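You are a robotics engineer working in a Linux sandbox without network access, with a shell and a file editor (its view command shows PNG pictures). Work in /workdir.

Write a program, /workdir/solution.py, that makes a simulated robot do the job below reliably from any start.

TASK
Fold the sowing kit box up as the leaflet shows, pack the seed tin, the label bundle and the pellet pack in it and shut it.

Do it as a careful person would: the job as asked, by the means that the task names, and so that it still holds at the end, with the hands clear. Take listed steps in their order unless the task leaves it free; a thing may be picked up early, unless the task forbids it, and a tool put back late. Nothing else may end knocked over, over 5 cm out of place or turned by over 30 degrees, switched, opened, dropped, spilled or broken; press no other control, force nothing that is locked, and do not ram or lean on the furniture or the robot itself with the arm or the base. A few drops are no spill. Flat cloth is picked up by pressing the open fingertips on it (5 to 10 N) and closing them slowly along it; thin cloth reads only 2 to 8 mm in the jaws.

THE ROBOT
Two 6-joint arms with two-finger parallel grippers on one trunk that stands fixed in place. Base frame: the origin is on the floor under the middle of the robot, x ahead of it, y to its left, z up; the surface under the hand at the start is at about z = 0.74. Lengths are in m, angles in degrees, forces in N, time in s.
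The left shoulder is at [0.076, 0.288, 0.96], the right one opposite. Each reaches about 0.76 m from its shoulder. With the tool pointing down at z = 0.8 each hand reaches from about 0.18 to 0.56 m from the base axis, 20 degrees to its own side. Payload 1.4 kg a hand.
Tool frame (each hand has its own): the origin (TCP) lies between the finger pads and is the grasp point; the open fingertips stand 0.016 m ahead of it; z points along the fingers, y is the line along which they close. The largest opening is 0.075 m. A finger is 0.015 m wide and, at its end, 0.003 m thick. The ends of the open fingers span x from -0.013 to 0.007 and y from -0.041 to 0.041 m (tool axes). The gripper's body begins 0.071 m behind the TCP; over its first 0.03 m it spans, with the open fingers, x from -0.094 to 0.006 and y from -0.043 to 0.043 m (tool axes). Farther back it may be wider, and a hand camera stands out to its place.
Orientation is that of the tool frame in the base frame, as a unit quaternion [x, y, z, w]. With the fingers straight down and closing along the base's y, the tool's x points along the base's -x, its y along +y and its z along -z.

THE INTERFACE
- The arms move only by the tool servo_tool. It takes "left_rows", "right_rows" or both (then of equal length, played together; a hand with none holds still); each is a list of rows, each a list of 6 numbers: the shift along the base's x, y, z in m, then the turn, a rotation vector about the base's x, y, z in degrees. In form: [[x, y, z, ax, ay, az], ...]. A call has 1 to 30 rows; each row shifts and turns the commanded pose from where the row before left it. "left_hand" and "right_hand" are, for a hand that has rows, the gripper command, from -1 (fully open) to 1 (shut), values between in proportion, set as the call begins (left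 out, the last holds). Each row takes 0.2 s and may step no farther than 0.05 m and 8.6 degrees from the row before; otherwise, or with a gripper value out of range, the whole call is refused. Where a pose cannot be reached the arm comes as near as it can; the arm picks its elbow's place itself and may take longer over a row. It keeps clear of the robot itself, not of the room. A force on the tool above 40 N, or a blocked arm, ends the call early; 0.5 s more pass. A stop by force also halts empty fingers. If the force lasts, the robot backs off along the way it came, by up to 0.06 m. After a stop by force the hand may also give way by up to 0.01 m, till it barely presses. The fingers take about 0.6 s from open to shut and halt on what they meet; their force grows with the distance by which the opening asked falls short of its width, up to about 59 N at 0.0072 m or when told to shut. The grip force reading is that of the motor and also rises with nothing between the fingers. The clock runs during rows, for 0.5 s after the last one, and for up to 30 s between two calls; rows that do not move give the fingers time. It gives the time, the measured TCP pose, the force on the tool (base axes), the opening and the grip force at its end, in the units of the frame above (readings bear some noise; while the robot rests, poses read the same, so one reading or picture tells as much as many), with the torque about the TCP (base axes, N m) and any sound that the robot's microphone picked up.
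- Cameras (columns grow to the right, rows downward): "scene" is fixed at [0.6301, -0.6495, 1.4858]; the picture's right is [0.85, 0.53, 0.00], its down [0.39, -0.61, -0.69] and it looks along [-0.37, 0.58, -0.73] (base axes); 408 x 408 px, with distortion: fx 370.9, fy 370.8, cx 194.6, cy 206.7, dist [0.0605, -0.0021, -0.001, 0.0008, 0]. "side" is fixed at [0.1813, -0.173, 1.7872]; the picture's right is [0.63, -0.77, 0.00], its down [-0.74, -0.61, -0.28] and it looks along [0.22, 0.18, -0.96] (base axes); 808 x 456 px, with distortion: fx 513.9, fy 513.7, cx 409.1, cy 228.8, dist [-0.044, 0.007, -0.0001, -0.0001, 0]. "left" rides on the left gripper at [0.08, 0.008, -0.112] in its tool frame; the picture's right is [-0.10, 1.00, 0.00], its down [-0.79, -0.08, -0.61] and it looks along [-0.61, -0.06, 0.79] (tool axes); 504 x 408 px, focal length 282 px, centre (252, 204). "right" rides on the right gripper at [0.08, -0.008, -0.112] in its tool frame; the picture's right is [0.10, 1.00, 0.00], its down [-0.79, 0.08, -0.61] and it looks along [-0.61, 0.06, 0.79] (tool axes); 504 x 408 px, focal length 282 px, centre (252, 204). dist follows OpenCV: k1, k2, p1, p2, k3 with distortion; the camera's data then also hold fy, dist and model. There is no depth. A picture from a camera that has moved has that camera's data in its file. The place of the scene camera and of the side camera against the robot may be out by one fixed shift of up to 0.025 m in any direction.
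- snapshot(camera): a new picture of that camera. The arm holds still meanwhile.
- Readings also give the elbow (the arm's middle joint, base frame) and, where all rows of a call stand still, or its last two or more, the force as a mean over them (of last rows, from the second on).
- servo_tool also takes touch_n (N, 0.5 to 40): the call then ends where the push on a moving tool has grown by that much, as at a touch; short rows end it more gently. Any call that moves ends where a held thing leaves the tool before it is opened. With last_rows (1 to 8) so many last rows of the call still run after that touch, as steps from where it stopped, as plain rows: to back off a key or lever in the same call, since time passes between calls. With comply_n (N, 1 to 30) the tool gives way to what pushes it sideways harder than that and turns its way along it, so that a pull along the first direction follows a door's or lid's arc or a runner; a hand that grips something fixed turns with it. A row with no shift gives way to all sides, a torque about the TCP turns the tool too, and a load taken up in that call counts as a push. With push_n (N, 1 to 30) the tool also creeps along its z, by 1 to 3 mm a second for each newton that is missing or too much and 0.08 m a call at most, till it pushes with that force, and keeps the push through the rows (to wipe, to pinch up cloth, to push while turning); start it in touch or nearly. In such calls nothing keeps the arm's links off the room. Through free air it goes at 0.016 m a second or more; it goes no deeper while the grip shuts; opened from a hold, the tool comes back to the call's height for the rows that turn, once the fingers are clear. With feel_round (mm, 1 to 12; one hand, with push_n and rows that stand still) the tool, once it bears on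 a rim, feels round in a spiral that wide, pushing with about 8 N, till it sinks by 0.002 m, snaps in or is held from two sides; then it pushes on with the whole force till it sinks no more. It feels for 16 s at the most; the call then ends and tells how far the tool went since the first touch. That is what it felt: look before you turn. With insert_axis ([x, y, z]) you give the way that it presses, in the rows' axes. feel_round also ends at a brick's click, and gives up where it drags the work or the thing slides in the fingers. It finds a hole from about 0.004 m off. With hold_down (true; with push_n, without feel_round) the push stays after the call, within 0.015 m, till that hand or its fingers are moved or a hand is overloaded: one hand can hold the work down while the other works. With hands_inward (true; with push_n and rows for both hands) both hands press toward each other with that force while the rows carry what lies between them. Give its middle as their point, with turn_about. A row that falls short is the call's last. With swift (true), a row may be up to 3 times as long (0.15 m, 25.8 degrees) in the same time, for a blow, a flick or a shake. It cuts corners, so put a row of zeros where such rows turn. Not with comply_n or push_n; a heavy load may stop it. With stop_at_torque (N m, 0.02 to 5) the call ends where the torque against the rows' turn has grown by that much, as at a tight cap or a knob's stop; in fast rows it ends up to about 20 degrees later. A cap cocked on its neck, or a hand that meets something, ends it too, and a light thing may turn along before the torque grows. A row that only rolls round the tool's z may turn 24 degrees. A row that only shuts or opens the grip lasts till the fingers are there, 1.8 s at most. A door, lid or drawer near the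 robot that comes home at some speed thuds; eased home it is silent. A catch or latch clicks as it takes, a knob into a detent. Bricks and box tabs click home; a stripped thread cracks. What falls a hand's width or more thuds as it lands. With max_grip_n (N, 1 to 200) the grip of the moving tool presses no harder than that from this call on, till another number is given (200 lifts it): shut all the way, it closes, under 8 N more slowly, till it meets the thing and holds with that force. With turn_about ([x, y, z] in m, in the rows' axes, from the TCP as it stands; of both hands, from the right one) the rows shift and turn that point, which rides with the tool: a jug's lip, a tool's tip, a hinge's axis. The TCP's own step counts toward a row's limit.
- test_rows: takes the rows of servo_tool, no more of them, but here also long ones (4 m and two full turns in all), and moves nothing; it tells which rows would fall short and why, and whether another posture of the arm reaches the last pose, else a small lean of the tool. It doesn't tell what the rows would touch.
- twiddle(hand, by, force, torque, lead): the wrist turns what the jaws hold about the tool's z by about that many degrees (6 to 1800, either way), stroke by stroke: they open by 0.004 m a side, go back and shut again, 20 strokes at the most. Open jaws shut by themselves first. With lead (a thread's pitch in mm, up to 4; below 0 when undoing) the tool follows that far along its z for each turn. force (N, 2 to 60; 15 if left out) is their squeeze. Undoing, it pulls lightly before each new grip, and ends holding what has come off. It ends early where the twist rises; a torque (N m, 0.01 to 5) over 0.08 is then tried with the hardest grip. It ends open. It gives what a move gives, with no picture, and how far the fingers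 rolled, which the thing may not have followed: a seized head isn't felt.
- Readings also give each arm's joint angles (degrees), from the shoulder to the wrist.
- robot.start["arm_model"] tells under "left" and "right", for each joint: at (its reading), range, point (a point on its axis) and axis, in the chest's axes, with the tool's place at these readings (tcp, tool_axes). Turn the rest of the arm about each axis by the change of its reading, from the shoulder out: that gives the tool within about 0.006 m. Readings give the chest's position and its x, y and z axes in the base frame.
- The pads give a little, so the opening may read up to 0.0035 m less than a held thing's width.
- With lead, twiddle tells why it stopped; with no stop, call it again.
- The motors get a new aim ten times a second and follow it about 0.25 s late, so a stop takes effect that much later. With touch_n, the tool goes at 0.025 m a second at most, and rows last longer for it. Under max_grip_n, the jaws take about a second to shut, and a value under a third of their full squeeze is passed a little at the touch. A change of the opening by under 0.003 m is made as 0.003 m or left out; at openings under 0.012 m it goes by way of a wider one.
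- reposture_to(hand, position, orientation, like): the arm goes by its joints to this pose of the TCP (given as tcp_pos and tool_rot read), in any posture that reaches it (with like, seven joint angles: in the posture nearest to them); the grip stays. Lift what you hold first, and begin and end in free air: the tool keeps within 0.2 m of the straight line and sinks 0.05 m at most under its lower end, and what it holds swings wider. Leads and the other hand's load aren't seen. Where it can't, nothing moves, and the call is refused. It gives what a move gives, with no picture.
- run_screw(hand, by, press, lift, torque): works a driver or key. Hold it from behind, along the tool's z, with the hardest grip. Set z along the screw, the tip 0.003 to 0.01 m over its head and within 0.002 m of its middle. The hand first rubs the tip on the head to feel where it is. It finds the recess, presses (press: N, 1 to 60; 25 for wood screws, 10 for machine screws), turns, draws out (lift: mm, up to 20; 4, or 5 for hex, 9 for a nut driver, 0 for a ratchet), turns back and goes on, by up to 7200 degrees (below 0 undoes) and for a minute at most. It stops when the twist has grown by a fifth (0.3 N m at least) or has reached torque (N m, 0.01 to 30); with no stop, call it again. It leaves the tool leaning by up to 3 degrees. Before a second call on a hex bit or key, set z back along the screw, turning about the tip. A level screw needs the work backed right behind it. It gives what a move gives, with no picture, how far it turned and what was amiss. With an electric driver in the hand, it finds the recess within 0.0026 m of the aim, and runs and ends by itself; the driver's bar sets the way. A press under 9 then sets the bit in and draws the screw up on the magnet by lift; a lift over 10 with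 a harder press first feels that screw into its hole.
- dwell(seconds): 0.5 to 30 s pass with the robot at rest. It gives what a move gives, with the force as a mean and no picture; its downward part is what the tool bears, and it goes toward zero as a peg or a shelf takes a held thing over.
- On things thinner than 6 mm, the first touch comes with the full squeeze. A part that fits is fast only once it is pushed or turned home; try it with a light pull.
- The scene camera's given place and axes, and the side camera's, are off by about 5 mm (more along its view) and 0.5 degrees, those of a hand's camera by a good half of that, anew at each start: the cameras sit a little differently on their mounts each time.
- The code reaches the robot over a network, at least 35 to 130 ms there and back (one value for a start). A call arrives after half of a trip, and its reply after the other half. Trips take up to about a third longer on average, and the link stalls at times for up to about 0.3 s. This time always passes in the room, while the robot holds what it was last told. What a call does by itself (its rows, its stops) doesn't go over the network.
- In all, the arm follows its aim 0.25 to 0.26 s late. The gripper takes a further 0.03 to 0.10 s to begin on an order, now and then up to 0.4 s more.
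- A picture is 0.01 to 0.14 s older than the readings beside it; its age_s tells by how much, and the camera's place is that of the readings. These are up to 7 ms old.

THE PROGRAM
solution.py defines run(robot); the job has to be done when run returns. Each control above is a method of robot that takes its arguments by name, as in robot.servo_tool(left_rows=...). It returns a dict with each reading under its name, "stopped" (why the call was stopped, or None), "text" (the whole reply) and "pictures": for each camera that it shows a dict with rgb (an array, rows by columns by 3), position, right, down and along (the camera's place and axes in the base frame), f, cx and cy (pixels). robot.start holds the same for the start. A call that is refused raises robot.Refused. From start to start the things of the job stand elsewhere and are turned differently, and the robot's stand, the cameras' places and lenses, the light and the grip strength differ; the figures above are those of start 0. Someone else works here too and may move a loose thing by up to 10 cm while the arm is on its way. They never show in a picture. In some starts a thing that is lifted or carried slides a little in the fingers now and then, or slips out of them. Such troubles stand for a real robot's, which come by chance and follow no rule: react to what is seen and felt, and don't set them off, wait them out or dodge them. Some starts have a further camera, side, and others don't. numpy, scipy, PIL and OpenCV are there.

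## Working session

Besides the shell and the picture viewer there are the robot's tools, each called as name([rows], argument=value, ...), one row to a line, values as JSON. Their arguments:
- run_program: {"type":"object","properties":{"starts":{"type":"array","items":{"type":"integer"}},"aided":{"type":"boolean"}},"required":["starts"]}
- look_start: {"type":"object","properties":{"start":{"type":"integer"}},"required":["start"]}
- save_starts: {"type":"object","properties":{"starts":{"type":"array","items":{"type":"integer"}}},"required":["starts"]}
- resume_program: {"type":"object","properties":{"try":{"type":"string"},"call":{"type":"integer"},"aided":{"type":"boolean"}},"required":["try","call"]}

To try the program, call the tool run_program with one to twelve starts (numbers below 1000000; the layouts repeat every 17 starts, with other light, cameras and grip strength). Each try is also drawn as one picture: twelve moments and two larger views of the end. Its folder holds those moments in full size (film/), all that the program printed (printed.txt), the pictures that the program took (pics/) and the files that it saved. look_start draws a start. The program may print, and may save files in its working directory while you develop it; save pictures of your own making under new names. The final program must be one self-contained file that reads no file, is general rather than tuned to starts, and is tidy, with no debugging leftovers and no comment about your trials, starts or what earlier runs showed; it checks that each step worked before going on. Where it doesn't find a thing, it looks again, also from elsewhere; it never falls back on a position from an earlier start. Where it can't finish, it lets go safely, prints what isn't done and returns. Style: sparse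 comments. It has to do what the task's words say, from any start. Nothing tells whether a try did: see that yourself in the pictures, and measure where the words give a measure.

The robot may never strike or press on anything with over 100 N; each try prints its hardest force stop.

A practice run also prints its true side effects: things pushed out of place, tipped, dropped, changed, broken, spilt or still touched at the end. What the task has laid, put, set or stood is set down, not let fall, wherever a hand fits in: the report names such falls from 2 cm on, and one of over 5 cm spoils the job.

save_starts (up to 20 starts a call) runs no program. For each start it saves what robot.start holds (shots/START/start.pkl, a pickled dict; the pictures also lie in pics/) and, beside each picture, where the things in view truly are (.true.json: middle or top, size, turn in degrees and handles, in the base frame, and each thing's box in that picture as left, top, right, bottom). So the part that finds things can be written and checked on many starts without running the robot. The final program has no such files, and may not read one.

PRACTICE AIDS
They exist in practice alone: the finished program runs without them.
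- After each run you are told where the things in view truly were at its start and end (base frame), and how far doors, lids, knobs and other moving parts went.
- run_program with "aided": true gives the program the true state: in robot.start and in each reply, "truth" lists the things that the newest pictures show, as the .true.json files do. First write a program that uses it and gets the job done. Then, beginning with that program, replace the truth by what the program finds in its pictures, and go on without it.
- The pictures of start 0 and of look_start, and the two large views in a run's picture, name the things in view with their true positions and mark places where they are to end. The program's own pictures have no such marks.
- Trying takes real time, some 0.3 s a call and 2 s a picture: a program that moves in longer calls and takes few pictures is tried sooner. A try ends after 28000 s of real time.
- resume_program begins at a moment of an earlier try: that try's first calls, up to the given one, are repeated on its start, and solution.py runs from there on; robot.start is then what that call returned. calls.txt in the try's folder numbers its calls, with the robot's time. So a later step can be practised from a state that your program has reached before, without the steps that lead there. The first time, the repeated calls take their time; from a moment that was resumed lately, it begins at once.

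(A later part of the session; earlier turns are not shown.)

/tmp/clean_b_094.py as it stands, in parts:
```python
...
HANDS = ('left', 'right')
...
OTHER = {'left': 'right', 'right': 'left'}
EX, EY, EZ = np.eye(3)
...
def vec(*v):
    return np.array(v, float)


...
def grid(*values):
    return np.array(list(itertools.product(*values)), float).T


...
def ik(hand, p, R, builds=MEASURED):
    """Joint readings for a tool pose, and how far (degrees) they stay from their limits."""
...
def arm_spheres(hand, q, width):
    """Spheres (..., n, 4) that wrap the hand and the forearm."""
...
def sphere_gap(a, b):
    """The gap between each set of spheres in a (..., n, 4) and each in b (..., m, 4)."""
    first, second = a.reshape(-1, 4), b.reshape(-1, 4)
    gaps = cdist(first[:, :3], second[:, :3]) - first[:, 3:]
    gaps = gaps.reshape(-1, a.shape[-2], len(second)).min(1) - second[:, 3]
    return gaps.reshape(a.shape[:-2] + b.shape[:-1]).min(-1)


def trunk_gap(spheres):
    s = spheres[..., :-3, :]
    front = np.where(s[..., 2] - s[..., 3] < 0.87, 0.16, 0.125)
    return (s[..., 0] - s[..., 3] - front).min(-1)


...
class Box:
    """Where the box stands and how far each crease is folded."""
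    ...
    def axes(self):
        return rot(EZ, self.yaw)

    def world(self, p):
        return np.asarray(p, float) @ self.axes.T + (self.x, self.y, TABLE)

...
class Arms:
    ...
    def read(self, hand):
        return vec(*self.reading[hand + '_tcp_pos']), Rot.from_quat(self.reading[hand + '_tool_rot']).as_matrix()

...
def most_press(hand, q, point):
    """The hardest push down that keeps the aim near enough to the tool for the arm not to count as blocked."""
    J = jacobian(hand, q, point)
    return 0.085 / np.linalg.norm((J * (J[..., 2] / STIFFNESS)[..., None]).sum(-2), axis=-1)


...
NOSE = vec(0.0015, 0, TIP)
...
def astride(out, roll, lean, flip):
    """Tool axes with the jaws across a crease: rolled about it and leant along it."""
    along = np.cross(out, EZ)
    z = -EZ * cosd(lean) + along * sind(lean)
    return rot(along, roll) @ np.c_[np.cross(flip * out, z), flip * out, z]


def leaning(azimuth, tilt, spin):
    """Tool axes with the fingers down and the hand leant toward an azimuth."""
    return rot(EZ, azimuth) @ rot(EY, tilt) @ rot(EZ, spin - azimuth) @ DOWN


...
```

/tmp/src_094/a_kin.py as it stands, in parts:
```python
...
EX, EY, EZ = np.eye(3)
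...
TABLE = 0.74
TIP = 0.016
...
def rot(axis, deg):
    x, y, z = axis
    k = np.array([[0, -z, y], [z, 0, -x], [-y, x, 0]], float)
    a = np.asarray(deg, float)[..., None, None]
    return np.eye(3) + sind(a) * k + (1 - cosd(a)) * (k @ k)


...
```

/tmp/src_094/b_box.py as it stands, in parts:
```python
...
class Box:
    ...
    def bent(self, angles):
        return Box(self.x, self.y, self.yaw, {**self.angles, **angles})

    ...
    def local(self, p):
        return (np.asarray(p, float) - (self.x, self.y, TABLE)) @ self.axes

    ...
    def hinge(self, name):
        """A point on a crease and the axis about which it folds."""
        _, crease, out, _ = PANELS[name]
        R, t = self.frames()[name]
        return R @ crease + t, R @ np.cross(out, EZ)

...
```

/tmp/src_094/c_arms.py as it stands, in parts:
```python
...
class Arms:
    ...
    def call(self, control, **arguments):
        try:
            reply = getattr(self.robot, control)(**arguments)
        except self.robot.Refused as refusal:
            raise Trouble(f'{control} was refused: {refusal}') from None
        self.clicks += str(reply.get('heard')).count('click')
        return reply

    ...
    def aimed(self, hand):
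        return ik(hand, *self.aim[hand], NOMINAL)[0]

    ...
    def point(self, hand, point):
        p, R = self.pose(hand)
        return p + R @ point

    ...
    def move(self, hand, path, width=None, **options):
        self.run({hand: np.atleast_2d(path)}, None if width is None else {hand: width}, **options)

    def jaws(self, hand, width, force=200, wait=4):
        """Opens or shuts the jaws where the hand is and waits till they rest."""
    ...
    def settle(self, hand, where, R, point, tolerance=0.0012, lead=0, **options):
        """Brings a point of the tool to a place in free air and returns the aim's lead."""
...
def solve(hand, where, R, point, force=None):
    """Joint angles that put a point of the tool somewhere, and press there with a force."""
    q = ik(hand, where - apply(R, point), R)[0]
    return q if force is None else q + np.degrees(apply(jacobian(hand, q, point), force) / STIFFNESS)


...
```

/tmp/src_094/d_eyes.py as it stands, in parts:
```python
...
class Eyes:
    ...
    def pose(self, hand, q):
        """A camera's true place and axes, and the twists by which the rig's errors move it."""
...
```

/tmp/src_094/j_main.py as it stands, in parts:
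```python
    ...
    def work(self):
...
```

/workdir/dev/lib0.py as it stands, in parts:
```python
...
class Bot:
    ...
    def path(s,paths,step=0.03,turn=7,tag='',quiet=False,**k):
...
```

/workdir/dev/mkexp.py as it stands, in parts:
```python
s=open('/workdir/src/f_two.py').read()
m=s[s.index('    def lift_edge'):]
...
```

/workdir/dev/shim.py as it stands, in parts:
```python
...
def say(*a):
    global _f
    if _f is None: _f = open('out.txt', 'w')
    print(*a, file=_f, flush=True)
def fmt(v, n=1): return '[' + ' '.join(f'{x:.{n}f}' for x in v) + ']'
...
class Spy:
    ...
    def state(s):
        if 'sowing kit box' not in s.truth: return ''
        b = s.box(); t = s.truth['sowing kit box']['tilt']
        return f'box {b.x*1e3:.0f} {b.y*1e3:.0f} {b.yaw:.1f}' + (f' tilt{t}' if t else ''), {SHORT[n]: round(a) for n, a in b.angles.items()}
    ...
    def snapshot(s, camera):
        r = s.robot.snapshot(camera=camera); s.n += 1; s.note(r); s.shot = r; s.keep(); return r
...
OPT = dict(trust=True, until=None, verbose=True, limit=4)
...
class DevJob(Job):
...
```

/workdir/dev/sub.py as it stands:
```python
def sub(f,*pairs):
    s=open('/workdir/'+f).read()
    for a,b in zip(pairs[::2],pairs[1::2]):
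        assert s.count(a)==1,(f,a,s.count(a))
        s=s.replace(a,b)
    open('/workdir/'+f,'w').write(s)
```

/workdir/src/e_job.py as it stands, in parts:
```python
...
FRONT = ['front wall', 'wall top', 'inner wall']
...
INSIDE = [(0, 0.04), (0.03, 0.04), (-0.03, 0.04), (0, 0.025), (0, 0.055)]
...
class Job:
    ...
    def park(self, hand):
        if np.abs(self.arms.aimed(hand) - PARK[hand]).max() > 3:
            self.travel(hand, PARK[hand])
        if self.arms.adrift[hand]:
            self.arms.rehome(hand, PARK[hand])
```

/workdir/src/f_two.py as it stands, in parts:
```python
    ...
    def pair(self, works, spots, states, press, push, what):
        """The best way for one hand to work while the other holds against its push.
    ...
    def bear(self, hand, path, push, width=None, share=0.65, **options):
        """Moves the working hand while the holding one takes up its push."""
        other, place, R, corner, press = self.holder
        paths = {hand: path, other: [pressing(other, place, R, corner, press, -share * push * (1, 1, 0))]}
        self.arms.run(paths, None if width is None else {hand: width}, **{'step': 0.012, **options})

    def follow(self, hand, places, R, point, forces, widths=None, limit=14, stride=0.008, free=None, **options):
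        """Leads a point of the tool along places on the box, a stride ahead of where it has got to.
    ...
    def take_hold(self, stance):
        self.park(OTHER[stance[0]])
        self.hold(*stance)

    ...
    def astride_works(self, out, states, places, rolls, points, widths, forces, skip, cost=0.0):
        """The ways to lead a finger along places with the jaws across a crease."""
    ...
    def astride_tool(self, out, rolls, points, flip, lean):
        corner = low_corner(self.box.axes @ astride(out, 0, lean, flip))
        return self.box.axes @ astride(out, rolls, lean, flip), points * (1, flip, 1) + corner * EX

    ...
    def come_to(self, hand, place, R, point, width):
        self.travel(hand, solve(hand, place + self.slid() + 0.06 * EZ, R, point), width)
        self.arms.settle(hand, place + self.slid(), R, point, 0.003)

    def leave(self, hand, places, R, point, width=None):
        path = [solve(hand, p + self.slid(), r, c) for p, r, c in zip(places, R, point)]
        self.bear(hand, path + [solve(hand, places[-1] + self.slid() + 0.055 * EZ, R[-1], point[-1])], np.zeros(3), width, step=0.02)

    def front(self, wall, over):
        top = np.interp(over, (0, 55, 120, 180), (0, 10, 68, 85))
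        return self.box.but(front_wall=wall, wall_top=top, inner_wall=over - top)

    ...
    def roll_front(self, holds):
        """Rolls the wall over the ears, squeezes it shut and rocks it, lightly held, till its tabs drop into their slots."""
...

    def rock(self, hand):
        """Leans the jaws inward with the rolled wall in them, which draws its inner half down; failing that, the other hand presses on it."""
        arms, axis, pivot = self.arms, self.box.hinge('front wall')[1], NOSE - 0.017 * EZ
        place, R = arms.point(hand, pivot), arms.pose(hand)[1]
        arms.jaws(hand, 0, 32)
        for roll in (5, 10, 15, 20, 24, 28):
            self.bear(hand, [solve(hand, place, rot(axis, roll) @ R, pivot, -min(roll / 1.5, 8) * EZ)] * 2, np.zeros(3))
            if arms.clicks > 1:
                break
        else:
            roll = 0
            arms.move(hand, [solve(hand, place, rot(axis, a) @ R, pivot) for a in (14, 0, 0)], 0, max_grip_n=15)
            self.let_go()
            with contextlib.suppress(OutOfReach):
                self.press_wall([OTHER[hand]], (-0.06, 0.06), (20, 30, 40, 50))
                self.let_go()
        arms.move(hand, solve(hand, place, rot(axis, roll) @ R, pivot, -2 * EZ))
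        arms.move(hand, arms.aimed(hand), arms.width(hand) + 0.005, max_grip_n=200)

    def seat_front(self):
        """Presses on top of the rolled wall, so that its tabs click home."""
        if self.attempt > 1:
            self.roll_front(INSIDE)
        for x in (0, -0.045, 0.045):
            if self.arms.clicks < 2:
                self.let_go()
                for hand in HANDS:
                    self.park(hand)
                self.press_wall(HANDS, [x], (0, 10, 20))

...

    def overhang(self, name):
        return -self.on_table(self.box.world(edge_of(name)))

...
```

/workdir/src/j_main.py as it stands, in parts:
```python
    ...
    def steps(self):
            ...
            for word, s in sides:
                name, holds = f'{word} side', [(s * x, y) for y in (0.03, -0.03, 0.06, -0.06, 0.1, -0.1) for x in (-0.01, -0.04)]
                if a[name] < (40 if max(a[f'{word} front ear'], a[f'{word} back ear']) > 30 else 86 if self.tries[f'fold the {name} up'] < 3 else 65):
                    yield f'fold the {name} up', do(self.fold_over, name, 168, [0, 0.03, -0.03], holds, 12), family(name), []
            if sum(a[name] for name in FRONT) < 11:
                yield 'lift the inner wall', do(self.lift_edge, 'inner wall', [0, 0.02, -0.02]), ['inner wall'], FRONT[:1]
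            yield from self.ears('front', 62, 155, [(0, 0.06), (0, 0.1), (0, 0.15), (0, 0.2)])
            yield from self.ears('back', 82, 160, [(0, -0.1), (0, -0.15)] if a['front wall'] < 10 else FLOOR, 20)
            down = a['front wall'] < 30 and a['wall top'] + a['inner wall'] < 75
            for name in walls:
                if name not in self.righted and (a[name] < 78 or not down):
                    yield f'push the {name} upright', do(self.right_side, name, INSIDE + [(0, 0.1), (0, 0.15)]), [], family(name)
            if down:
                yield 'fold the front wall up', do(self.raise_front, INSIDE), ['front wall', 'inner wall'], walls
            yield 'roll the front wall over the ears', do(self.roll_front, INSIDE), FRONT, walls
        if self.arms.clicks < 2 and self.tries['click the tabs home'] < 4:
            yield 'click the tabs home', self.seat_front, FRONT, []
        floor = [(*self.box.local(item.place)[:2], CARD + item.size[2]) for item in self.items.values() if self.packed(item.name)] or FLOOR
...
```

```bash
cd /workdir && cat > /tmp/reach.py <<'P'
import numpy as np, itertools
G={}; exec(open('/tmp/clean_b_094.py').read(), G); globals().update(G)
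for bx,by,yaw in ((0.412,-0.044,-3),(0.385,0.06,180)):
  box=Box(bx,by,yaw)
  for hand,flip,lean,xs in itertools.product(HANDS,(1,-1),(0,),(0,)):
    R=box.axes@astride(-EY,0,lean,flip); p=box.world(vec(xs,-0.073,0.02))
    q,m=ik(hand,p-R@NOSE,R)
    if m<3: continue
    S=arm_spheres(hand,q,0.009); o=OTHER[hand]
    x,az,tilt,spin=grid((-0.07,-0.06,-0.045,-0.03,0.03,0.045,0.06,0.07),range(0,360,15),(10,20,30,40,50,60),range(0,360,15))
    RR=box.axes@leaning(az,tilt,spin); pl=box.world(np.c_[x,0*x-0.072,0*x+0.052])
    qq,mm=ik(o,pl-RR@NOSE,RR); sp=arm_spheres(o,qq,0)
    gap=sphere_gap(sp,S)*1e3; tg=trunk_gap(sp)*1e3
    ok=(mm>3)&(tg>4)&(gap>3)
    pr=most_press(o,qq,NOSE)
    print(bx,by,yaw,hand,flip,lean,'n',ok.sum())
    k=np.flatnonzero(ok)
    for i in k[np.argsort(-pr[k])[:12]]: print('   ',x[i],az[i],tilt[i],spin[i],'gap',round(gap[i]),'m',round(mm[i]),'trunk',round(tg[i]),'press',round(float(pr[i])))
P
python /tmp/reach.py; W=200 ./oe 093_start116 | awk '/^STEP roll/{p=1} /^STEP (lift|slide)/{p=0} p' | cut -c1-170 | tail -48
```

```text
0.412 -0.044 -3 right -1 0 n 297
    -0.07 210.0 30.0 225.0 gap 8 m 9 trunk 33 press 16
    -0.07 210.0 30.0 210.0 gap 7 m 15 trunk 27 press 16
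    -0.07 210.0 30.0 195.0 gap 8 m 21 trunk 24 press 15
    -0.07 210.0 30.0 180.0 gap 3 m 7 trunk 22 press 15
    -0.07 195.0 30.0 210.0 gap 6 m 32 trunk 18 press 15
    -0.07 210.0 40.0 225.0 gap 4 m 6 trunk 14 press 15
    -0.07 195.0 40.0 240.0 gap 4 m 23 trunk 12 press 15
    -0.07 210.0 40.0 210.0 gap 3 m 11 trunk 8 press 15
    -0.07 195.0 30.0 195.0 gap 8 m 20 trunk 15 press 14
    -0.07 210.0 40.0 180.0 gap 15 m 11 trunk 8 press 14
    -0.07 195.0 40.0 225.0 gap 13 m 28 trunk 6 press 14
    -0.06 210.0 40.0 210.0 gap 4 m 10 trunk 18 press 14
0.385 0.06 180 left 1 0 n 217
    0.07 330.0 30.0 330.0 gap 7 m 4 trunk 12 press 16
    0.07 330.0 30.0 345.0 gap 8 m 9 trunk 8 press 16
    0.07 330.0 30.0 0.0 gap 3 m 14 trunk 6 press 15
    0.045 345.0 40.0 315.0 gap 3 m 12 trunk 11 press 14
    0.07 105.0 60.0 150.0 gap 4 m 31 trunk 125 press 13
    0.03 345.0 50.0 300.0 gap 6 m 6 trunk 14 press 13
    0.07 105.0 60.0 135.0 gap 6 m 16 trunk 138 press 13
    0.07 105.0 50.0 120.0 gap 5 m 5 trunk 131 press 12
    0.07 90.0 60.0 195.0 gap 7 m 49 trunk 50 press 12
    0.07 90.0 50.0 195.0 gap 6 m 55 trunk 50 press 12
    0.07 90.0 60.0 150.0 gap 11 m 27 trunk 53 press 12
    0.06 90.0 60.0 150.0 gap 9 m 28 trunk 63 press 12
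STEP roll the front wall over the ears 1
roll right -1 0 hold left [0.0 25.0 3.0] [-0.41 0.53 0.74]
#515 R[-73 -327 247] w0 f[-1 1 -1]  box 393 -45 8.0
#516 L[5 21 78] w0 f[0 0 -1]  box 393 -45 7.9
#517 L[5 21 17] w0 f[0 0 -1]
#518 L[1 27 6] w0 f[1 -1 -5]  box 393 -46 7.9
#519 L[0 28 3] w0 f[0 1 -9]
#520 R[-2 -173 112] w56 f[2 0 0]
#521 R[1 -173 53] w56 f[1 -1 0]
#522 L[0 29 3] w0 f[0 2 -9] R[-1 -145 47] w56 f[0 1 1] FW=51 LFE=89 RFE=89 | err 0 1 [1 -3 0] slid [0 1 0] ff [0 0.5 0.0] felt [0 0.1 0.5]
#523 L[1 29 3] w0 f[-1 1 -9] R[-1 -136 52] w56 f[0 1 0] FW=58 | err 6 6 [1 -1 1] slid [1 1 0] ff [0 0.9 0.0] felt [-0.1 -0.1 1.1]
#524 L[0 29 3] w0 f[0 0 -8] R[-1 -128 56] w56 f[2 1 0] FW=65 | err 11 11 [1 -1 1] slid [1 1 0] ff [0 1.1 0.0] felt [0 0 1.3]
#525 L[0 29 3] w0 f[-1 2 -9] R[0 -119 59] w56 f[-2 1 0] FW=73 | err 16 17 [0 -1 0] slid [1 1 0] ff [0 1.4 0.0] felt [0 0.1 1.3]
#526 L[0 29 3] w0 f[-1 1 -10] R[0 -108 59] w56 f[-2 2 1] FW=82 WT=3 | err 21 21 [0 0 1] slid [1 1 0] ff [0 1.7 -1.0] felt [0.3 0.5 0.5]
#527 L[0 29 3] w0 f[0 1 -9] R[1 -98 57] w56 f[0 1 0] FW=90 LFE=90 RFE=90 | err 25 25 [-1 0 2] slid [0 1 0] ff [0 2.9 -2.4] felt [0 1.2 -0.2]
#528 L[0 28 4] w0 f[-1 1 -10] R[1 -93 56] w56 f[-1 4 -1] FW=91 WT=11 IW=32 | err 29 28 [-1 3 1] ff [0 4.3 -3.7] felt [0 3.8 -2.0]
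#529 L[0 27 4] w0 f[0 0 -7] R[0 -90 53] w56 f[2 4 -6] WT=14 IW=39 box 393 -46 8.1 | err 35 31 [-1 5 0] slid [0 -1 0] ff [0 4.6 -6.5] felt [-0.1 5.5 -5.5]
#530 L[-1 27 5] w0 f[0 -2 -8] R[0 -87 51] w56 f[0 5 -6] WT=23 IW=42 | err 39 36 [-1 5 -1] slid [0 -2 0] ff [0 4.1 -7.5] felt [0 6.2 -7.3]
#531 L[-1 26 5] w0 f[0 -4 -9] R[0 -77 46] w56 f[0 3 -5] WT=45 IW=40 | err 42 42 [-1 -2 -1] slid [-1 -2 0] ff [0 3.8 -7.4] felt [-0.4 5.3 -6.5]
#532 L[-1 27 5] w0 f[-1 -3 -8] R[-2 -62 40] w49 f[1 1 -3] FW=90 WT=59 | err 46 47 [1 -9 0] slid [0 -2 0] ff [0 3.4 -6.7] felt [-0.6 1.8 -4.1]
#533 L[0 28 4] w0 f[0 1 -9] R[-3 -59 36] w38 f[1 0 -3] WT=68 IW=46 | err 51 50 [2 -5 -2] ff [0 3.1 -5.8] felt [-0.1 1.2 -4.3]
#534 L[0 28 4] w0 f[0 1 -9] R[-2 -61 34] w35 f[2 2 -6] WT=70 IW=52 box 393 -45 8.1 | err 54 52 [2 -3 -5] ff [0 2.9 -5.2] felt [0.3 1.2 -5.7]
#535 L[-1 27 3] w0 f[-2 1 -9] R[-2 -62 29] w32 f[2 1 -6] WT=71 IW=62 | err 56 55 [1 -2 -3] ff [0 2.8 -4.9] felt [0.5 1.2 -6.2]
#536 L[-1 27 3] w0 f[0 -1 -9] R[0 -64 19] w30 f[0 1 -4] FW=89 WT=84 IW=64 | err 59 59 [-1 -1 1] ff [0 2.6 -4.3] felt [0.4 0.8 -5.0]
#537 L[-1 27 3] w0 f[-2 0 -9] R[0 -65 17] w29 f[1 0 -2] WT=88 IW=63 | err 60 60 [-1 -1 2] slid [-1 0 0] ff [0 2.5 -4.1] felt [0.4 0.3 -4.1]
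#538 L[0 29 3] w0 f[-1 1 -8] R[0 -73 18] w8 f[-2 0 -1] FW=90 WT=68 IW=112
#539 R[0 -73 18] w8 f[-1 0 -2]
#540 R[0 -73 18] w8 f[-2 1 -2]
  squeezed 8.4
#541 R[-1 -73 18] w9 f[0 0 -2]
#542 R[-1 -73 18] w9 f[-2 1 -2]
#543 L[0 29 3] w0 f[-1 0 -10] R[-1 -74 18] w9 f[0 4 -1] WT=70 IW=110
#544 L[0 29 3] w0 f[0 0 -9] R[0 -74 19] w10 f[0 4 -5] WT=73 IW=107 BW=1 box 393 -45 8.1 tilt1
#545 L[0 29 4] w0 f[1 -1 -10] R[0 -75 20] w13 f[0 5 -6] FW=91 WT=75 IW=105
#546 L[0 29 4] w0 f[0 -1 -11] R[0 -76 21] w16 f[1 6 -7] WT=77 IW=103 box 393 -45 8.0 tilt1
#547 L[0 29 4] w0 f[0 -1 -11] R[0 -76 20] w18 f[1 6 -7]  box 393 -45 8.1 tilt1
#548 L[0 28 4] w0 f[-1 0 -10] R[0 -78 21] w20 f[2 5 -9] WT=78 BW=2 box 393 -44 8.2 tilt2
#549 R[-1 -78 25] w20 f[3 5 -5] FW=90 BW=3 box 393 -44 8.2 tilt3
#550 R[-1 -79 21] w25 f[1 2 -1] WT=76 IW=102 BW=0 box 393 -44 8.1
#551 R[-1 -78 22] w60 f[1 1 0]
#552 R[-2 -76 89] w60 f[-3 0 1]
#553 L[-2 31 75] w0 f[0 0 1]
#554 L[-47 127 238] w0 f[0 -1 1]
#556 R[-81 -113 239] w0 f[0 0 0]  box 393 -44 8.0
LOOK #557 t1023 cpu3.9 box 394 -43 8.2 err 1.3 0.8 0.2 FW=90 WT=76(+4) IW=102(-2) LS=92(-2) LFE=90 LBE=101 RS=92(+2) RFE=90 RBE=90
```

```bash
cd /workdir && python - <<'P'
import sys,re; sys.path.insert(0,'dev')
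new=open('src/f_two.py').read(); old=open('/tmp/src_094/f_two.py').read()
a=new.index('    def rock(self'); b=new.index('    def overhang(')
oa=old.index('    def rock(self'); ob=old.index('    def overhang(')
open('src/f_two.py','w').write(new[:a]+old[oa:ob]+new[b:])
P
diff /tmp/src_094/f_two.py src/f_two.py
cat > /tmp/res2.py <<'P'
OPT.update(until="lid wing", trust=False, limit=2)
class J(DevJob):
    def rock(self, hand):
        arms = self.arms
        axis, pivot = self.box.hinge('front wall')[1], NOSE - 0.017 * EZ
        R0, p0 = arms.pose(hand)[1], arms.point(hand, NOSE)
        for z, grip, pre, turn, press in ((0.028, 45, 0, 8.5, 12), (0.028, 45, -12, 8.5, 12), (0.028, 59, -20, 8.5, 16), (0.032, 32, -12, 8.5, 16), (0.024, 59, -12, 8.5, 18)):
            if arms.clicks > 1: return
            say('VARIANT', z, grip, pre, turn, press)
            with contextlib.suppress(Trouble):
                arms.move(hand, [solve(hand, arms.point(hand, NOSE), R0, NOSE)] * 2, 0.016, max_grip_n=200)
                arms.settle(hand, np.r_[p0[:2], TABLE + z] + 0.017 * EZ, rot(axis, pre) @ R0, pivot, 0.002)
                place = arms.point(hand, pivot)
                arms.jaws(hand, 0, grip)
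                rolls = np.arange(pre + turn, 27, turn)
                self.bear(hand, [solve(hand, place, rot(axis, a) @ R0, pivot, -np.clip(a, 0, press) * EZ) for a in rolls], np.zeros(3), step=0.04, turn=8.59)
                arms.move(hand, [arms.aimed(hand)])
                arms.move(hand, [solve(hand, place, rot(axis, r) @ R0, pivot, -2 * EZ) for r in (20, 10, 0)], 0.014, max_grip_n=200)
def run(robot):
    job = J(robot); arms = job.arms
    try:
        job.spy.truth = {}
        arms.aim = {h: arms.read(h) for h in HANDS}; job.spy.aim = dict(arms.aim); job.holder = None; arms.clicks = 0; job.righted = {'left side', 'right side'}
        for h in HANDS: job.spy.snapshot(h)
        job.spy.snapshot('scene')
        job.box = job.spy.box().bent({'right side': 92})
        say('TRUE', job.spy.state())
        for h in HANDS: arms.adrift[h] = 0.001; job.park(h)
        job.attempt = 2
        say('STEP roll 1')
        job.roll_front(INSIDE); say('DONE', arms.clicks)
    except Stop: say('STOPPED')
    except Exception:
        import traceback; say('CRASH', traceback.format_exc())
P
./mk /tmp/res2.py - 095_start130:562
```

```text
278,279c278,279
<         wall[:30] = np.linspace(first, wall[29], 30)
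<         rolls = np.interp(over, (100, 150), (-25, 0))
---
>         wall[:30] = np.interp(range(30), (0, 18, 29), (first, 91, 88)) if curled else np.linspace(first, wall[29], 30)
>         rolls = np.interp(over, (max(bent, 100), 150), (-25, 0))
281c281
<         places = self.on_panel(states, 'inner wall', np.interp(over, (50, 150), (-0.15, -0.17)))
---
>         places = self.on_panel(states, 'inner wall', np.interp(over, (bent if curled else 50, 150), (-0.15, -0.17)))
291c291
<             share = np.interp(range(61), (29, 40), (1, 0))
---
>             share = np.interp(range(61), (18, 29), (1, 0))
317a318,320
>         place = arms.point(hand, NOSE)
>         if place[2] < TABLE + 0.018:
>             arms.settle(hand, np.r_[place[:2], TABLE + 0.023], R[-1], NOSE, 0.001)
327c330
<         self.box = box.bent(ROLLED)
---
>         self.box = box.bent(ROLLED if arms.clicks else {'front wall': 52, **UNROLLED})
```

resume_program(try="094_start130", call=577, aided=true)

```text
start 130: the program ran to its end; ended at 1106 s after 85 calls; force stops 0; side effects: kit box is still touched; picture: runs/102_start130/film.png
truly, at the start (base frame, m): sowing kit box middle [0.496, 0.133, 0.741], turned 13.0 degrees; seed tin middle [0.539, -0.292, 0.75], turned -161.0 degrees; sowing kit box inside top [0.496, 0.135, 0.743], turned 13.0 degrees; label bundle middle [0.597, -0.148, 0.749], turned 162.0 degrees; pellet pack middle [0.469, -0.144, 0.75], turned -174.0 degrees; sowing kit box left side middle [0.394, 0.109, 0.741], turned to -0.0 degrees (shut 90.0, open 0.0); sowing kit box left front ear middle [0.417, 0.01, 0.741], turned to -0.0 degrees (shut 90.0, open 0.0); sowing kit box left back ear middle [0.371, 0.207, 0.741], turned to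 0.0 degrees (shut 90.0, open 0.0); sowing kit box front wall middle [0.519, 0.035, 0.741], turned to -0.0 degrees (shut 90.0, open 0.0); sowing kit box wall top middle [0.526, 0.009, 0.741], turned to -0.0 degrees (shut 90.0, open 0.0); sowing kit box back wall middle [0.474, 0.232, 0.741], turned to -0.0 degrees (shut 90.0, open 0.0); sowing kit box inner wall middle [0.532, -0.018, 0.741], turned to 0.0 degrees (shut 90.0, open 0.0); sowing kit box left lid wing middle [0.358, 0.306, 0.741], turned to 0.0 degrees (shut 90.0, open 0.0); sowing kit box lid middle [0.452, 0.325, 0.741], turned to 0.0 degrees (shut 90.0, open 0.0); sowing kit box right side middle [0.599, 0.157, 0.741], turned to -0.0 degrees (shut 90.0, open 0.0); sowing kit box right front ear middle [0.622, 0.058, 0.741], turned to -0.0 degrees (shut 90.0, open 0.0)
truly, at the end (base frame, m): sowing kit box middle [0.411, -0.045, 0.741], turned -3.0 degrees; seed tin middle [0.539, -0.292, 0.75], turned -161.0 degrees; sowing kit box inside top [0.411, -0.044, 0.743], turned -3.0 degrees; label bundle middle [0.423, -0.279, 0.749], turned -179.0 degrees; pellet pack middle [0.44, -0.358, 0.75], turned -180.0 degrees; sowing kit box back wall middle [0.417, 0.055, 0.742], turned to 0.2 degrees (shut 90.0, open 0.0); sowing kit box inner wall middle [0.407, -0.128, 0.794], turned to 68.7 degrees (shut 90.0, open 0.0); sowing kit box left back ear middle [0.361, 0.028, 0.765], turned to 96.8 degrees (shut 90.0, open 0.0); sowing kit box right back ear middle [0.469, 0.023, 0.765], turned to 93.3 degrees (shut 90.0, open 0.0); sowing kit box wall top middle [0.406, -0.151, 0.783], turned to 39.9 degrees (shut 90.0, open 0.0); sowing kit box front wall middle [0.406, -0.136, 0.761], turned to 52.2 degrees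 (shut 90.0, open 0.0); sowing kit box right front ear middle [0.459, -0.122, 0.765], turned to 88.5 degrees (shut 90.0, open 0.0); sowing kit box left front ear middle [0.356, -0.116, 0.765], turned to 88.5 degrees (shut 90.0, open 0.0); sowing kit box left side middle [0.33, -0.041, 0.766], turned to 91.6 degrees (shut 90.0, open 0.0); sowing kit box right side middle [0.492, -0.05, 0.766], turned to 91.5 degrees (shut 90.0, open 0.0); sowing kit box lid middle [0.422, 0.151, 0.742], turned to -0.3 degrees (shut 90.0, open 0.0)
truly, parts that move: sowing kit box left side turns from 90 (shut) to 0 (open) degrees: -0 at the start, -0 to 91.6 on the way, 91.6 at the end; sowing kit box left front ear turns from 90 (shut) to 0 (open) degrees: -0 at the start, -0 to 90 on the way, 88.5 at the end; sowing kit box left back ear turns from 90 (shut) to 0 (open) degrees: 0 at the start, 0 to 96.9 on the way, 96.8 at the end; sowing kit box front wall turns from 90 (shut) to 0 (open) degrees: -0 at the start, -0 to 90.6 on the way, 52.2 at the end; sowing kit box wall top turns from 90 (shut) to 0 (open) degrees: -0 at the start, -0 to 74.2 on the way, 39.9 at the end; sowing kit box back wall turns from 90 (shut) to 0 (open) degrees: -0 at the start, -0 to 1.4 on the way, 0.2 at the end; sowing kit box inner wall turns from 90 (shut) to 0 (open) degrees: 0 at the start, 0 to 114.9 on the way, 68.7 at the end; sowing kit box left lid wing turns from 90 (shut) to 0 (open) degrees: 0 at the start, 0 to 0.3 on the way, 0.3 at the end
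```

```bash
cd /workdir && W=200 ./oe 102 | tail -n +30 | cut -c1-150
```

```text
#592 R[-1 -65 19] w28 f[1 0 -2]
#593 R[-1 -66 21] w29 f[2 1 0] WT=56 IW=94
#594 L[-5 54 4] w0 f[0 -1 -14] R[0 -73 20] w8 f[0 0 -2] FW=90 WT=67 IW=113
#595 R[0 -73 20] w8 f[-1 0 -1]
#596 R[0 -73 20] w8 f[0 0 -1]
  squeezed 8.4
VARIANT 0.028 45 0 8.5 12
#597 R[-1 -71 21] w16 f[1 0 0] FW=89 WT=64 IW=104
#598 R[-1 -71 23] w16 f[-1 -1 3]
#599 R[-1 -71 25] w16 f[0 0 1] WT=63 BW=1
#600 R[-1 -74 25] w8 f[0 0 0] FW=90 WT=67 IW=113
#601 R[-1 -74 25] w8 f[0 -1 0]
#602 L[-5 54 4] w0 f[0 0 -14] R[-1 -75 24] w17 f[-1 4 -11] FW=91 WT=72 IW=108 box 412 -44 -2.9 tilt1
#603 R[-1 -75 24] w17 f[1 4 -11]
#604 R[0 -71 22] w14 f[0 0 0] FW=89 WT=62 BW=0 box 412 -44 -2.9 stopped in row 6 (right hand): the held thing left the tool; the commanded pose is now
#605 L[-4 55 3] w0 f[0 0 -15] R[0 -71 21] w14 f[0 0 -1]  box 412 -44 -2.8
VARIANT 0.028 45 -12 8.5 12
#606 R[0 -71 22] w15 f[1 0 -1] IW=107
#607 R[0 -70 24] w15 f[-2 0 2] WT=61
#608 R[0 -71 24] w15 f[-1 -1 3]  box 412 -44 -2.9
#609 R[0 -70 27] w15 f[-1 -1 3] BW=1 box 412 -44 -2.9 tilt1
#610 R[0 -71 25] w12 f[0 -3 -1] FW=90 WT=62 IW=113 BW=0 box 411 -45 -3.1
#611 R[0 -72 25] w12 f[0 -3 0]
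#612 L[-3 55 3] w0 f[1 -1 -16] R[-1 -74 24] w15 f[-2 5 -10] FW=91 WT=69 IW=111 BW=1 box 411 -45 -3.0 tilt1
#613 R[-1 -74 23] w15 f[0 4 -10]
#614 R[-1 -73 23] w14 f[-1 -1 -1] FW=90 WT=64 IW=109 BW=0 box 411 -44 -3.0 stopped in row 5 (right hand): the held thing left the tool; the commanded 
#615 L[-2 54 3] w0 f[1 -1 -16] R[0 -73 23] w13 f[0 0 0] FW=89 IW=108
VARIANT 0.028 59 -20 8.5 16
#616 R[0 -71 24] w16 f[-1 -1 -1] WT=62 IW=105
#617 R[0 -71 26] w17 f[-1 0 0] WT=59 IW=104
#618 R[0 -70 26] w17 f[1 0 0]
#619 R[0 -69 26] w17 f[2 1 1]
#620 R[-1 -69 27] w17 f[3 1 1]
#621 R[1 -70 26] w15 f[-1 -1 1] WT=58 IW=111 box 411 -45 -3.0
#622 R[1 -70 26] w15 f[0 -1 1]
#623 L[-2 55 3] w0 f[1 -1 -17] R[-1 -74 22] w15 f[-2 5 -14] FW=91 WT=66 IW=114
#624 R[-1 -74 22] w15 f[-2 5 -14]
#625 R[-1 -72 24] w12 f[-1 -1 -1] FW=90 WT=60 IW=115 box 411 -44 -3.0 stopped in row 6 (right hand): the held thing left the tool; the commanded pose 
#626 L[-1 54 4] w0 f[0 1 -17] R[1 -73 24] w13 f[-2 -2 -1] IW=112 box 411 -45 -3.0
VARIANT 0.032 32 -12 8.5 16
#627 R[1 -72 24] w16 f[2 -1 0] FW=89 IW=106
#628 R[1 -71 27] w16 f[-3 0 3] WT=59 IW=105
#629 R[1 -71 28] w16 f[2 0 2]
#630 R[0 -70 30] w16 f[1 0 2] FW=88 WT=58 IW=103
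#631 R[0 -72 30] w12 f[0 -1 5] FW=90 WT=59 IW=114
#632 R[0 -72 30] w12 f[0 -1 3]
#633 L[-2 54 4] w0 f[0 0 -16] R[-1 -75 26] w14 f[2 2 -14] WT=74 IW=106
#634 R[-1 -75 26] w14 f[1 3 -14]
#635 R[1 -73 30] w12 f[-1 0 -2] WT=60 IW=112
VARIANT 0.024 59 -12 8.5 18
#636 R[1 -71 31] w14 f[-1 -1 0] FW=89 IW=107
#637 R[1 -71 29] w15 f[-1 0 -2] WT=59 IW=105
#638 R[1 -70 29] w15 f[0 1 -5]
#639 R[1 -70 29] w15 f[0 0 -4]
#640 R[1 -70 27] w15 f[0 1 -2] WT=61
#641 R[2 -71 26] w12 f[-1 -1 -5] FW=90 WT=63 IW=112
#642 R[2 -72 26] w12 f[-1 -1 -5]
#643 L[-2 54 4] w0 f[0 0 -15] R[0 -74 23] w15 f[1 4 -17] FW=91 WT=73 IW=107
#644 R[0 -74 23] w15 f[1 4 -17]
#645 R[2 -73 26] w14 f[0 0 -2] FW=89 WT=59 IW=110
#646 R[2 -73 26] w60 f[0 0 0] FW=83 WT=50 IW=86 LFE=89 RFE=89
#647 R[2 -75 92] w60 f[0 -1 1] FW=52 WT=40 IW=69 LFE=88 RFE=88
DONE 0
```

```bash
cd /workdir && python - <<'P'
import sys; sys.path.insert(0,'dev')
from sub import sub
sub('src/f_two.py',
"""    def seat_front(self):
""",
'''    def unroll(self, holds):
        """Sweeps the front wall out flat, since it cannot lock once its inner crease has taken most of the fold."""
        box, steps = self.box, np.linspace(0, 4, 41)
        y, z = (np.interp(steps, range(5), knots) for knots in ((-0.038, -0.085, -0.122, -0.152, -0.166), (0.042, 0.052, 0.038, 0.022, 0.003)))
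        places, rolls, points = box.world(np.c_[0 * y, y, z]), np.interp(steps, (1, 3), (0, 10)), np.tile(TIP * EZ, (len(y), 1))
        forces = np.c_[0 * y, np.interp(steps, (0, 3, 4), (-1, -4, 0)), np.interp(steps, (2, 4), (0, -9))] @ box.axes.T
        path = [a[::10] for a in ([box] * len(y), places, rolls, points, 0 * y, forces)]
        (hand, flip, lean), stance = self.pair(self.astride_works(-EY, *path, FRONT), holds, [box], 14, forces[25], 'the front wall')
        say('unroll', hand, flip, lean, 'hold', stance[0], fmt(self.box.local(stance[1]) * 1e3), fmt(-stance[2][:, 2] @ self.box.axes, 2))
        self.take_hold(stance)
        R, point = self.astride_tool(-EY, rolls, points, flip, lean)
        self.come_to(hand, places[0], R[0], point[0], 0)
        at = self.follow(hand, places, R, point, forces, limit=18, stride=0.012)
        self.arms.call('dwell', seconds=5)
        back = np.arange(at, min(at - 1, 20), -5)
        self.leave(hand, places[back], R[back], point[back])
        self.box = self.front(16, 40)

    def seat_front(self):
''')
sub('src/i_look.py',
"""            down = a['front wall'] < 30 and a['wall top'] + a['inner wall'] < 75
""",
"""            curled = a['wall top'] + a['inner wall'] > 75
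            if curled and self.tries['roll the front wall over the ears'] > 2 * self.tries['flatten the front wall'] + 1:
                yield 'flatten the front wall', do(self.unroll, INSIDE), FRONT, walls
            down = a['front wall'] < 30 and not curled
""")
P
cat > /tmp/res.py <<'P'
OPT.update(until="lid wing", trust=False, limit=3)
def run(robot):
    job = DevJob(robot); arms = job.arms
    try:
        job.spy.truth = {}
        arms.aim = {h: arms.read(h) for h in HANDS}; job.spy.aim = dict(arms.aim); job.holder = None; arms.clicks = 0; job.righted = {'left side', 'right side'}
        for h in HANDS: job.spy.snapshot(h)
        job.spy.snapshot('scene')
        job.box = job.spy.box().bent({'right side': 92})
        say('TRUE', job.spy.state())
        for h in HANDS: arms.adrift[h] = 0.001; job.park(h)
        job.tries.clear(); job.tries['roll the front wall over the ears'] = 2
        job.work(); say('DONE')
    except Stop: say('STOPPED')
    except Exception:
        import traceback; say('CRASH', traceback.format_exc())
P
./mk /tmp/res.py - 095_start130:562; grep -n "limit" dev/shim.py
```

```text
80:OPT = dict(trust=True, until=None, verbose=True, limit=4)
140:            if OPT['until'] and re.search(OPT['until'], step[0]) or j.tries[step[0]] >= OPT['limit'] and 'slide' not in step[0]: raise StopTraceback (most recent call last):
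  File "<stdin>", line 26, in <module>
  File "/workdir/dev/sub.py", line 4, in sub
    assert s.count(a)==1,(f,a,s.count(a))
           ^^^^^^^^^^^^^
AssertionError: ('src/i_look.py', "            down = a['front wall'] < 30 and a['wall top'] + a['inner wall'] < 75\n", 0)
```

resume_program(try="094_start130", call=577, aided=true)

```text
start 130: the program ran to its end; ended at 1148 s after 102 calls; force stops 0; side effects: none; picture: runs/103_start130/film.png
truly, at the start (base frame, m): sowing kit box middle [0.496, 0.133, 0.741], turned 13.0 degrees; seed tin middle [0.539, -0.292, 0.75], turned -161.0 degrees; sowing kit box inside top [0.496, 0.135, 0.743], turned 13.0 degrees; label bundle middle [0.597, -0.148, 0.749], turned 162.0 degrees; pellet pack middle [0.469, -0.144, 0.75], turned -174.0 degrees; sowing kit box left side middle [0.394, 0.109, 0.741], turned to -0.0 degrees (shut 90.0, open 0.0); sowing kit box left front ear middle [0.417, 0.01, 0.741], turned to -0.0 degrees (shut 90.0, open 0.0); sowing kit box left back ear middle [0.371, 0.207, 0.741], turned to 0.0 degrees (shut 90.0, open 0.0); sowing kit box front wall middle [0.519, 0.035, 0.741], turned to -0.0 degrees (shut 90.0, open 0.0); sowing kit box wall top middle [0.526, 0.009, 0.741], turned to -0.0 degrees (shut 90.0, open 0.0); sowing kit box back wall middle [0.474, 0.232, 0.741], turned to -0.0 degrees (shut 90.0, open 0.0); sowing kit box inner wall middle [0.532, -0.018, 0.741], turned to 0.0 degrees (shut 90.0, open 0.0); sowing kit box left lid wing middle [0.358, 0.306, 0.741], turned to 0.0 degrees (shut 90.0, open 0.0); sowing kit box lid middle [0.452, 0.325, 0.741], turned to 0.0 degrees (shut 90.0, open 0.0); sowing kit box right side middle [0.599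, 0.157, 0.741], turned to -0.0 degrees (shut 90.0, open 0.0); sowing kit box right front ear middle [0.622, 0.058, 0.741], turned to -0.0 degrees (shut 90.0, open 0.0)
truly, at the end (base frame, m): sowing kit box middle [0.405, -0.043, 0.741], turned -6.0 degrees; seed tin middle [0.539, -0.292, 0.75], turned -161.0 degrees; sowing kit box inside top [0.405, -0.042, 0.743], turned -6.0 degrees; label bundle middle [0.423, -0.279, 0.749], turned -179.0 degrees; pellet pack middle [0.44, -0.358, 0.75], turned -180.0 degrees; sowing kit box inner wall middle [0.397, -0.127, 0.795], turned to 68.3 degrees (shut 90.0, open 0.0); sowing kit box wall top middle [0.394, -0.149, 0.783], turned to 38.9 degrees (shut 90.0, open 0.0); sowing kit box left back ear middle [0.358, 0.032, 0.765], turned to 96.8 degrees (shut 90.0, open 0.0); sowing kit box front wall middle [0.396, -0.134, 0.761], turned to 51.9 degrees (shut 90.0, open 0.0); sowing kit box right front ear middle [0.449, -0.122, 0.765], turned to 88.6 degrees (shut 90.0, open 0.0); sowing kit box right back ear middle [0.465, 0.023, 0.765], turned to 93.3 degrees (shut 90.0, open 0.0); sowing kit box left front ear middle [0.346, -0.112, 0.765], turned to 88.6 degrees (shut 90.0, open 0.0); sowing kit box back wall middle [0.415, 0.057, 0.741], turned to -0.0 degrees (shut 90.0, open 0.0); sowing kit box lid middle [0.424, 0.152, 0.741], turned to 0.0 degrees (shut 90.0, open 0.0); sowing kit box left side middle [0.324, -0.035, 0.766], turned to 91.9 degrees (shut 90.0, open 0.0); sowing kit box left lid wing middle [0.329, 0.164, 0.742], turned to 0.3 degrees (shut 90.0, open 0.0)
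truly, parts that move: sowing kit box left side turns from 90 (shut) to 0 (open) degrees: -0 at the start, -0 to 92 on the way, 91.9 at the end; sowing kit box left front ear turns from 90 (shut) to 0 (open) degrees: -0 at the start, -0 to 90 on the way, 88.6 at the end; sowing kit box left back ear turns from 90 (shut) to 0 (open) degrees: 0 at the start, 0 to 96.9 on the way, 96.8 at the end; sowing kit box front wall turns from 90 (shut) to 0 (open) degrees: -0 at the start, -0 to 90.6 on the way, 51.9 at the end; sowing kit box wall top turns from 90 (shut) to 0 (open) degrees: -0 at the start, -0 to 72.6 on the way, 38.9 at the end; sowing kit box back wall turns from 90 (shut) to 0 (open) degrees: -0 at the start, -0.1 to 3.9 on the way, -0 at the end; sowing kit box inner wall turns from 90 (shut) to 0 (open) degrees: 0 at the start, 0 to 114.3 on the way, 68.3 at the end; sowing kit box left lid wing turns from 90 (shut) to 0 (open) degrees: 0 at the start, 0 to 0.3 on the way, 0.3 at the end
```

```bash
cd /workdir && W=200 ./oe 103 | awk '/^STEP/{p=1} /^STEP push/{p=0} p||/^LOOK/' | cut -c1-185
```

```text
STEP roll the front wall over the ears 3
roll right -1 -10 hold left [0.0 55.0 3.0] [-0.50 0.45 0.74]
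#570 L[7 56 81] w0 f[0 0 0]  box 411 -44 -2.9
#571 L[5 55 16] w0 f[-1 0 -1]
#572 L[0 59 4] w0 f[0 -1 -4]  box 412 -44 -2.9
#573 L[-2 60 1] w0 f[-2 0 -10]
#574 R[5 -95 112] w75 f[2 1 1]  box 412 -44 -2.8
#575 R[7 -95 53] w75 f[1 0 1]
#576 L[-2 60 2] w0 f[0 0 -10] R[4 -68 48] w75 f[0 2 0] FW=53 | err 0 1 [0 -1 -1] ff [0 0.5 0.0] felt [0 0.5 -0.1]
#577 L[-2 60 2] w0 f[0 0 -10] R[4 -59 52] w75 f[1 1 1] FW=64 LFE=89 RFE=89 | err 7 7 [0 -1 1] ff [0 1.9 0.0] felt [0 1 0.5]
#578 L[-2 60 2] w0 f[0 0 -11] R[4 -50 55] w75 f[1 3 2] FW=77 | err 13 14 [1 -1 0] ff [0 3.2 0.0] felt [-0.1 1.6 0.9]
#579 L[-2 59 2] w0 f[0 0 -9] R[4 -44 57] w71 f[0 2 2] FW=89 BW=1 LFE=90 RFE=90 box 412 -44 -2.9 tilt1 | err 19 18 [1 -4 -2] slid [0 -1 0] ff [0 4.4 0.0] felt [-0.1 2.4 0.6]
#580 L[-3 58 2] w0 f[-1 -1 -9] R[4 -45 57] w66 f[-1 2 1] FW=90 | err 20 16 [0 -6 -3] slid [-1 -2 0] ff [0 4.6 0.0] felt [-0.1 1.8 1.0]
#581 L[-3 58 2] w0 f[-1 1 -9] R[5 -49 56] w66 f[2 2 0] FW=87 | err 20 13 [-1 -2 -2] slid [-1 -2 0] ff [0 4.6 0.0] felt [-0.1 1.6 0.8]
#582 L[-3 58 2] w0 f[-1 0 -10] R[4 -48 55] w71 f[-1 1 1] FW=83 BW=0 LFE=89 RFE=89 box 412 -44 -2.9 | err 19 19 [-1 0 0] slid [-1 -1 0] ff [0 4.4 0.0] felt [-0.1 1.4 0.7]
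#583 L[-3 59 2] w0 f[-1 0 -9] R[4 -50 54] w63 f[-1 1 1] FW=86 LFE=90 RFE=90 | err 21 21 [0 -2 -1] slid [0 -1 0] ff [0 4.8 0.0] felt [-0.1 1.4 1.0]
#584 L[-2 59 2] w0 f[0 -1 -10] R[4 -54 52] w53 f[0 2 1] | err 23 23 [0 -1 -1] ff [0 5 0.0] felt [-0.4 1.3 1.2]
#585 L[-2 60 2] w0 f[0 1 -9] R[4 -59 51] w45 f[2 2 1] FW=85 | err 25 25 [1 -1 -2] slid [1 0 0] ff [0 5 0.0] felt [-0.1 1.8 0.6]
#586 L[-3 58 2] w0 f[0 -1 -9] R[4 -63 48] w37 f[0 0 0] FW=86 | err 27 26 [-1 -3 -1] slid [-1 -1 0] ff [0 5 0.0] felt [0 1.8 0.3]
#587 L[-3 58 2] w0 f[0 0 -9] R[4 -66 47] w33 f[0 1 0] FW=82 LFE=89 RFE=89 | err 28 28 [0 -2 0] slid [-1 -2 0] ff [0 5 0.0] felt [0 0.9 0.8]
#588 L[-3 60 2] w0 f[0 1 -9] R[4 -71 46] w29 f[0 2 0] FW=79 WT=43 IW=70 | err 32 30 [0 1 -1] ff [0 4.9 -0.6] felt [0.2 0.6 -0.6]
#589 L[-3 59 2] w0 f[0 1 -10] R[4 -69 42] w32 f[2 1 -2] FW=76 WT=46 IW=75 | err 38 37 [-1 2 -1] slid [-1 -1 0] ff [0 4.2 -1.7] felt [0.2 1.5 -2.3]
#590 L[-3 58 2] w0 f[-1 0 -9] R[4 -68 39] w32 f[-1 2 -5] FW=78 IW=80 | err 45 41 [-1 2 -4] slid [-1 -2 0] ff [0 3.5 -2.7] felt [0.4 1.5 -5.3]
#591 L[-3 58 2] w0 f[-1 -1 -9] R[4 -65 34] w32 f[1 0 -2] FW=82 IW=86 | err 48 47 [-1 -1 -1] slid [-1 -2 0] ff [0 3.3 -3.0] felt [0.2 1.1 -5.4]
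#592 L[-3 59 2] w0 f[-1 1 -8] R[4 -65 21] w31 f[0 -1 -2] FW=86 WT=55 IW=92 LFE=90 RFE=90 | err 54 58 [-1 0 5] slid [-1 -1 0] ff [0 2.9 -3.4] felt [0 -0.2 -3.0]
#593 L[-3 59 2] w0 f[0 0 -11] R[4 -65 18] w29 f[0 0 -1] FW=87 WT=57 IW=96 | err 60 60 [0 0 2] ff [0 2.5 -3.7] felt [0.1 -0.7 -2.8]
#594 R[5 -65 19] w29 f[0 -1 2]
#595 R[5 -65 22] w29 f[-2 -1 1] WT=56 IW=94
#596 L[-3 59 2] w0 f[0 -1 -11] R[4 -72 21] w8 f[-1 -1 0] FW=90 WT=66 IW=114
#597 R[4 -72 21] w8 f[-1 0 -1]
#598 R[4 -72 21] w8 f[-2 0 -1]
  squeezed 8.4
#599 R[4 -72 21] w9 f[-2 -1 -2]
#600 R[4 -72 21] w9 f[-2 -1 -1]
#601 L[-3 59 2] w0 f[1 -1 -12] R[4 -72 23] w9 f[1 3 -2] BW=1 box 412 -44 -2.9 tilt1
#602 L[-3 59 2] w0 f[0 -1 -12] R[3 -72 23] w10 f[1 4 -6] WT=69 IW=111
#603 L[-3 59 2] w0 f[0 -1 -10] R[3 -73 23] w12 f[0 4 -7] WT=71 IW=109 BW=2
#604 L[-3 59 2] w0 f[0 0 -11] R[3 -74 23] w15 f[0 5 -8] WT=72 IW=108 BW=1
#605 L[-3 59 2] w0 f[1 -1 -11] R[2 -75 23] w17 f[-1 4 -7] FW=91
#606 L[-3 59 2] w0 f[0 1 -9] R[2 -75 22] w19 f[1 5 -7] WT=73 box 412 -44 -2.8 tilt1
#607 R[2 -76 27] w19 f[0 2 -6] FW=90 WT=70 IW=110 BW=3 box 412 -44 -2.7 tilt2
#608 R[4 -73 36] w24 f[-1 -2 -1] FW=88 WT=57 IW=104 BW=0 box 412 -43 -2.9 right hand out of reach, approached as far as the arm can: row 1 (row 1: the arm can't take that pose from this
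#609 R[2 -74 33] w60 f[0 -1 0] FW=63 WT=40 IW=68 LFE=89 RFE=89
#610 R[2 -72 104] w60 f[1 0 0] FW=52 WT=39 LFE=88 RFE=88
#611 L[-3 60 74] w0 f[-2 1 1]  box 411 -43 -2.9
#612 L[-69 100 244] w0 f[-1 1 0]
#614 R[-60 -143 243] w0 f[0 0 0]  box 411 -43 -2.8
LOOK #615 t1068 cpu3.2 box 410 -43 -3.0 err -0.5 0.3 -0.1 FW=52 WT=39(+9) IW=68(-10) LS=92(-3) LFE=88 LBE=97 RS=92(+2) RFE=88 RBE=93
LOOK #638 t1112 cpu1.1 box 412 -43 -2.8 err 0.0 0.3 0.0 FW=52 WT=39(+9) IW=68(-10) LS=92 LFE=89(+3) LBE=97 RS=92(+2) RFE=88 RBE=93
LOOK #664 t1148 cpu1.1 box 406 -43 -5.7 err 0.7 0.2 0.1 FW=52 WT=39(+9) IW=68(-10) LS=92 LFE=89(+3) LBE=97 RS=92(+2) RFE=89(+7) RBE=93
```

```bash
cd /workdir && grep -ln "down = a\['front wall'\]" src/*.py && python - <<'P'
import sys; sys.path.insert(0,'dev')
from sub import sub
sub('src/j_main.py',
"""            down = a['front wall'] < 30 and a['wall top'] + a['inner wall'] < 75
""",
"""            curled = a['wall top'] + a['inner wall'] > 75
            if curled and self.tries['roll the front wall over the ears'] > 2 * self.tries['flatten the front wall'] + 1:
                yield 'flatten the front wall', do(self.unroll, INSIDE), FRONT, walls
            down = a['front wall'] < 30 and not curled
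""")
P
grep -c "def unroll" src/f_two.py; ./mk /tmp/res.py - 095_start130:562; grep -c "flatten the front" solution.py
```

```text
src/j_main.py
1
2
```

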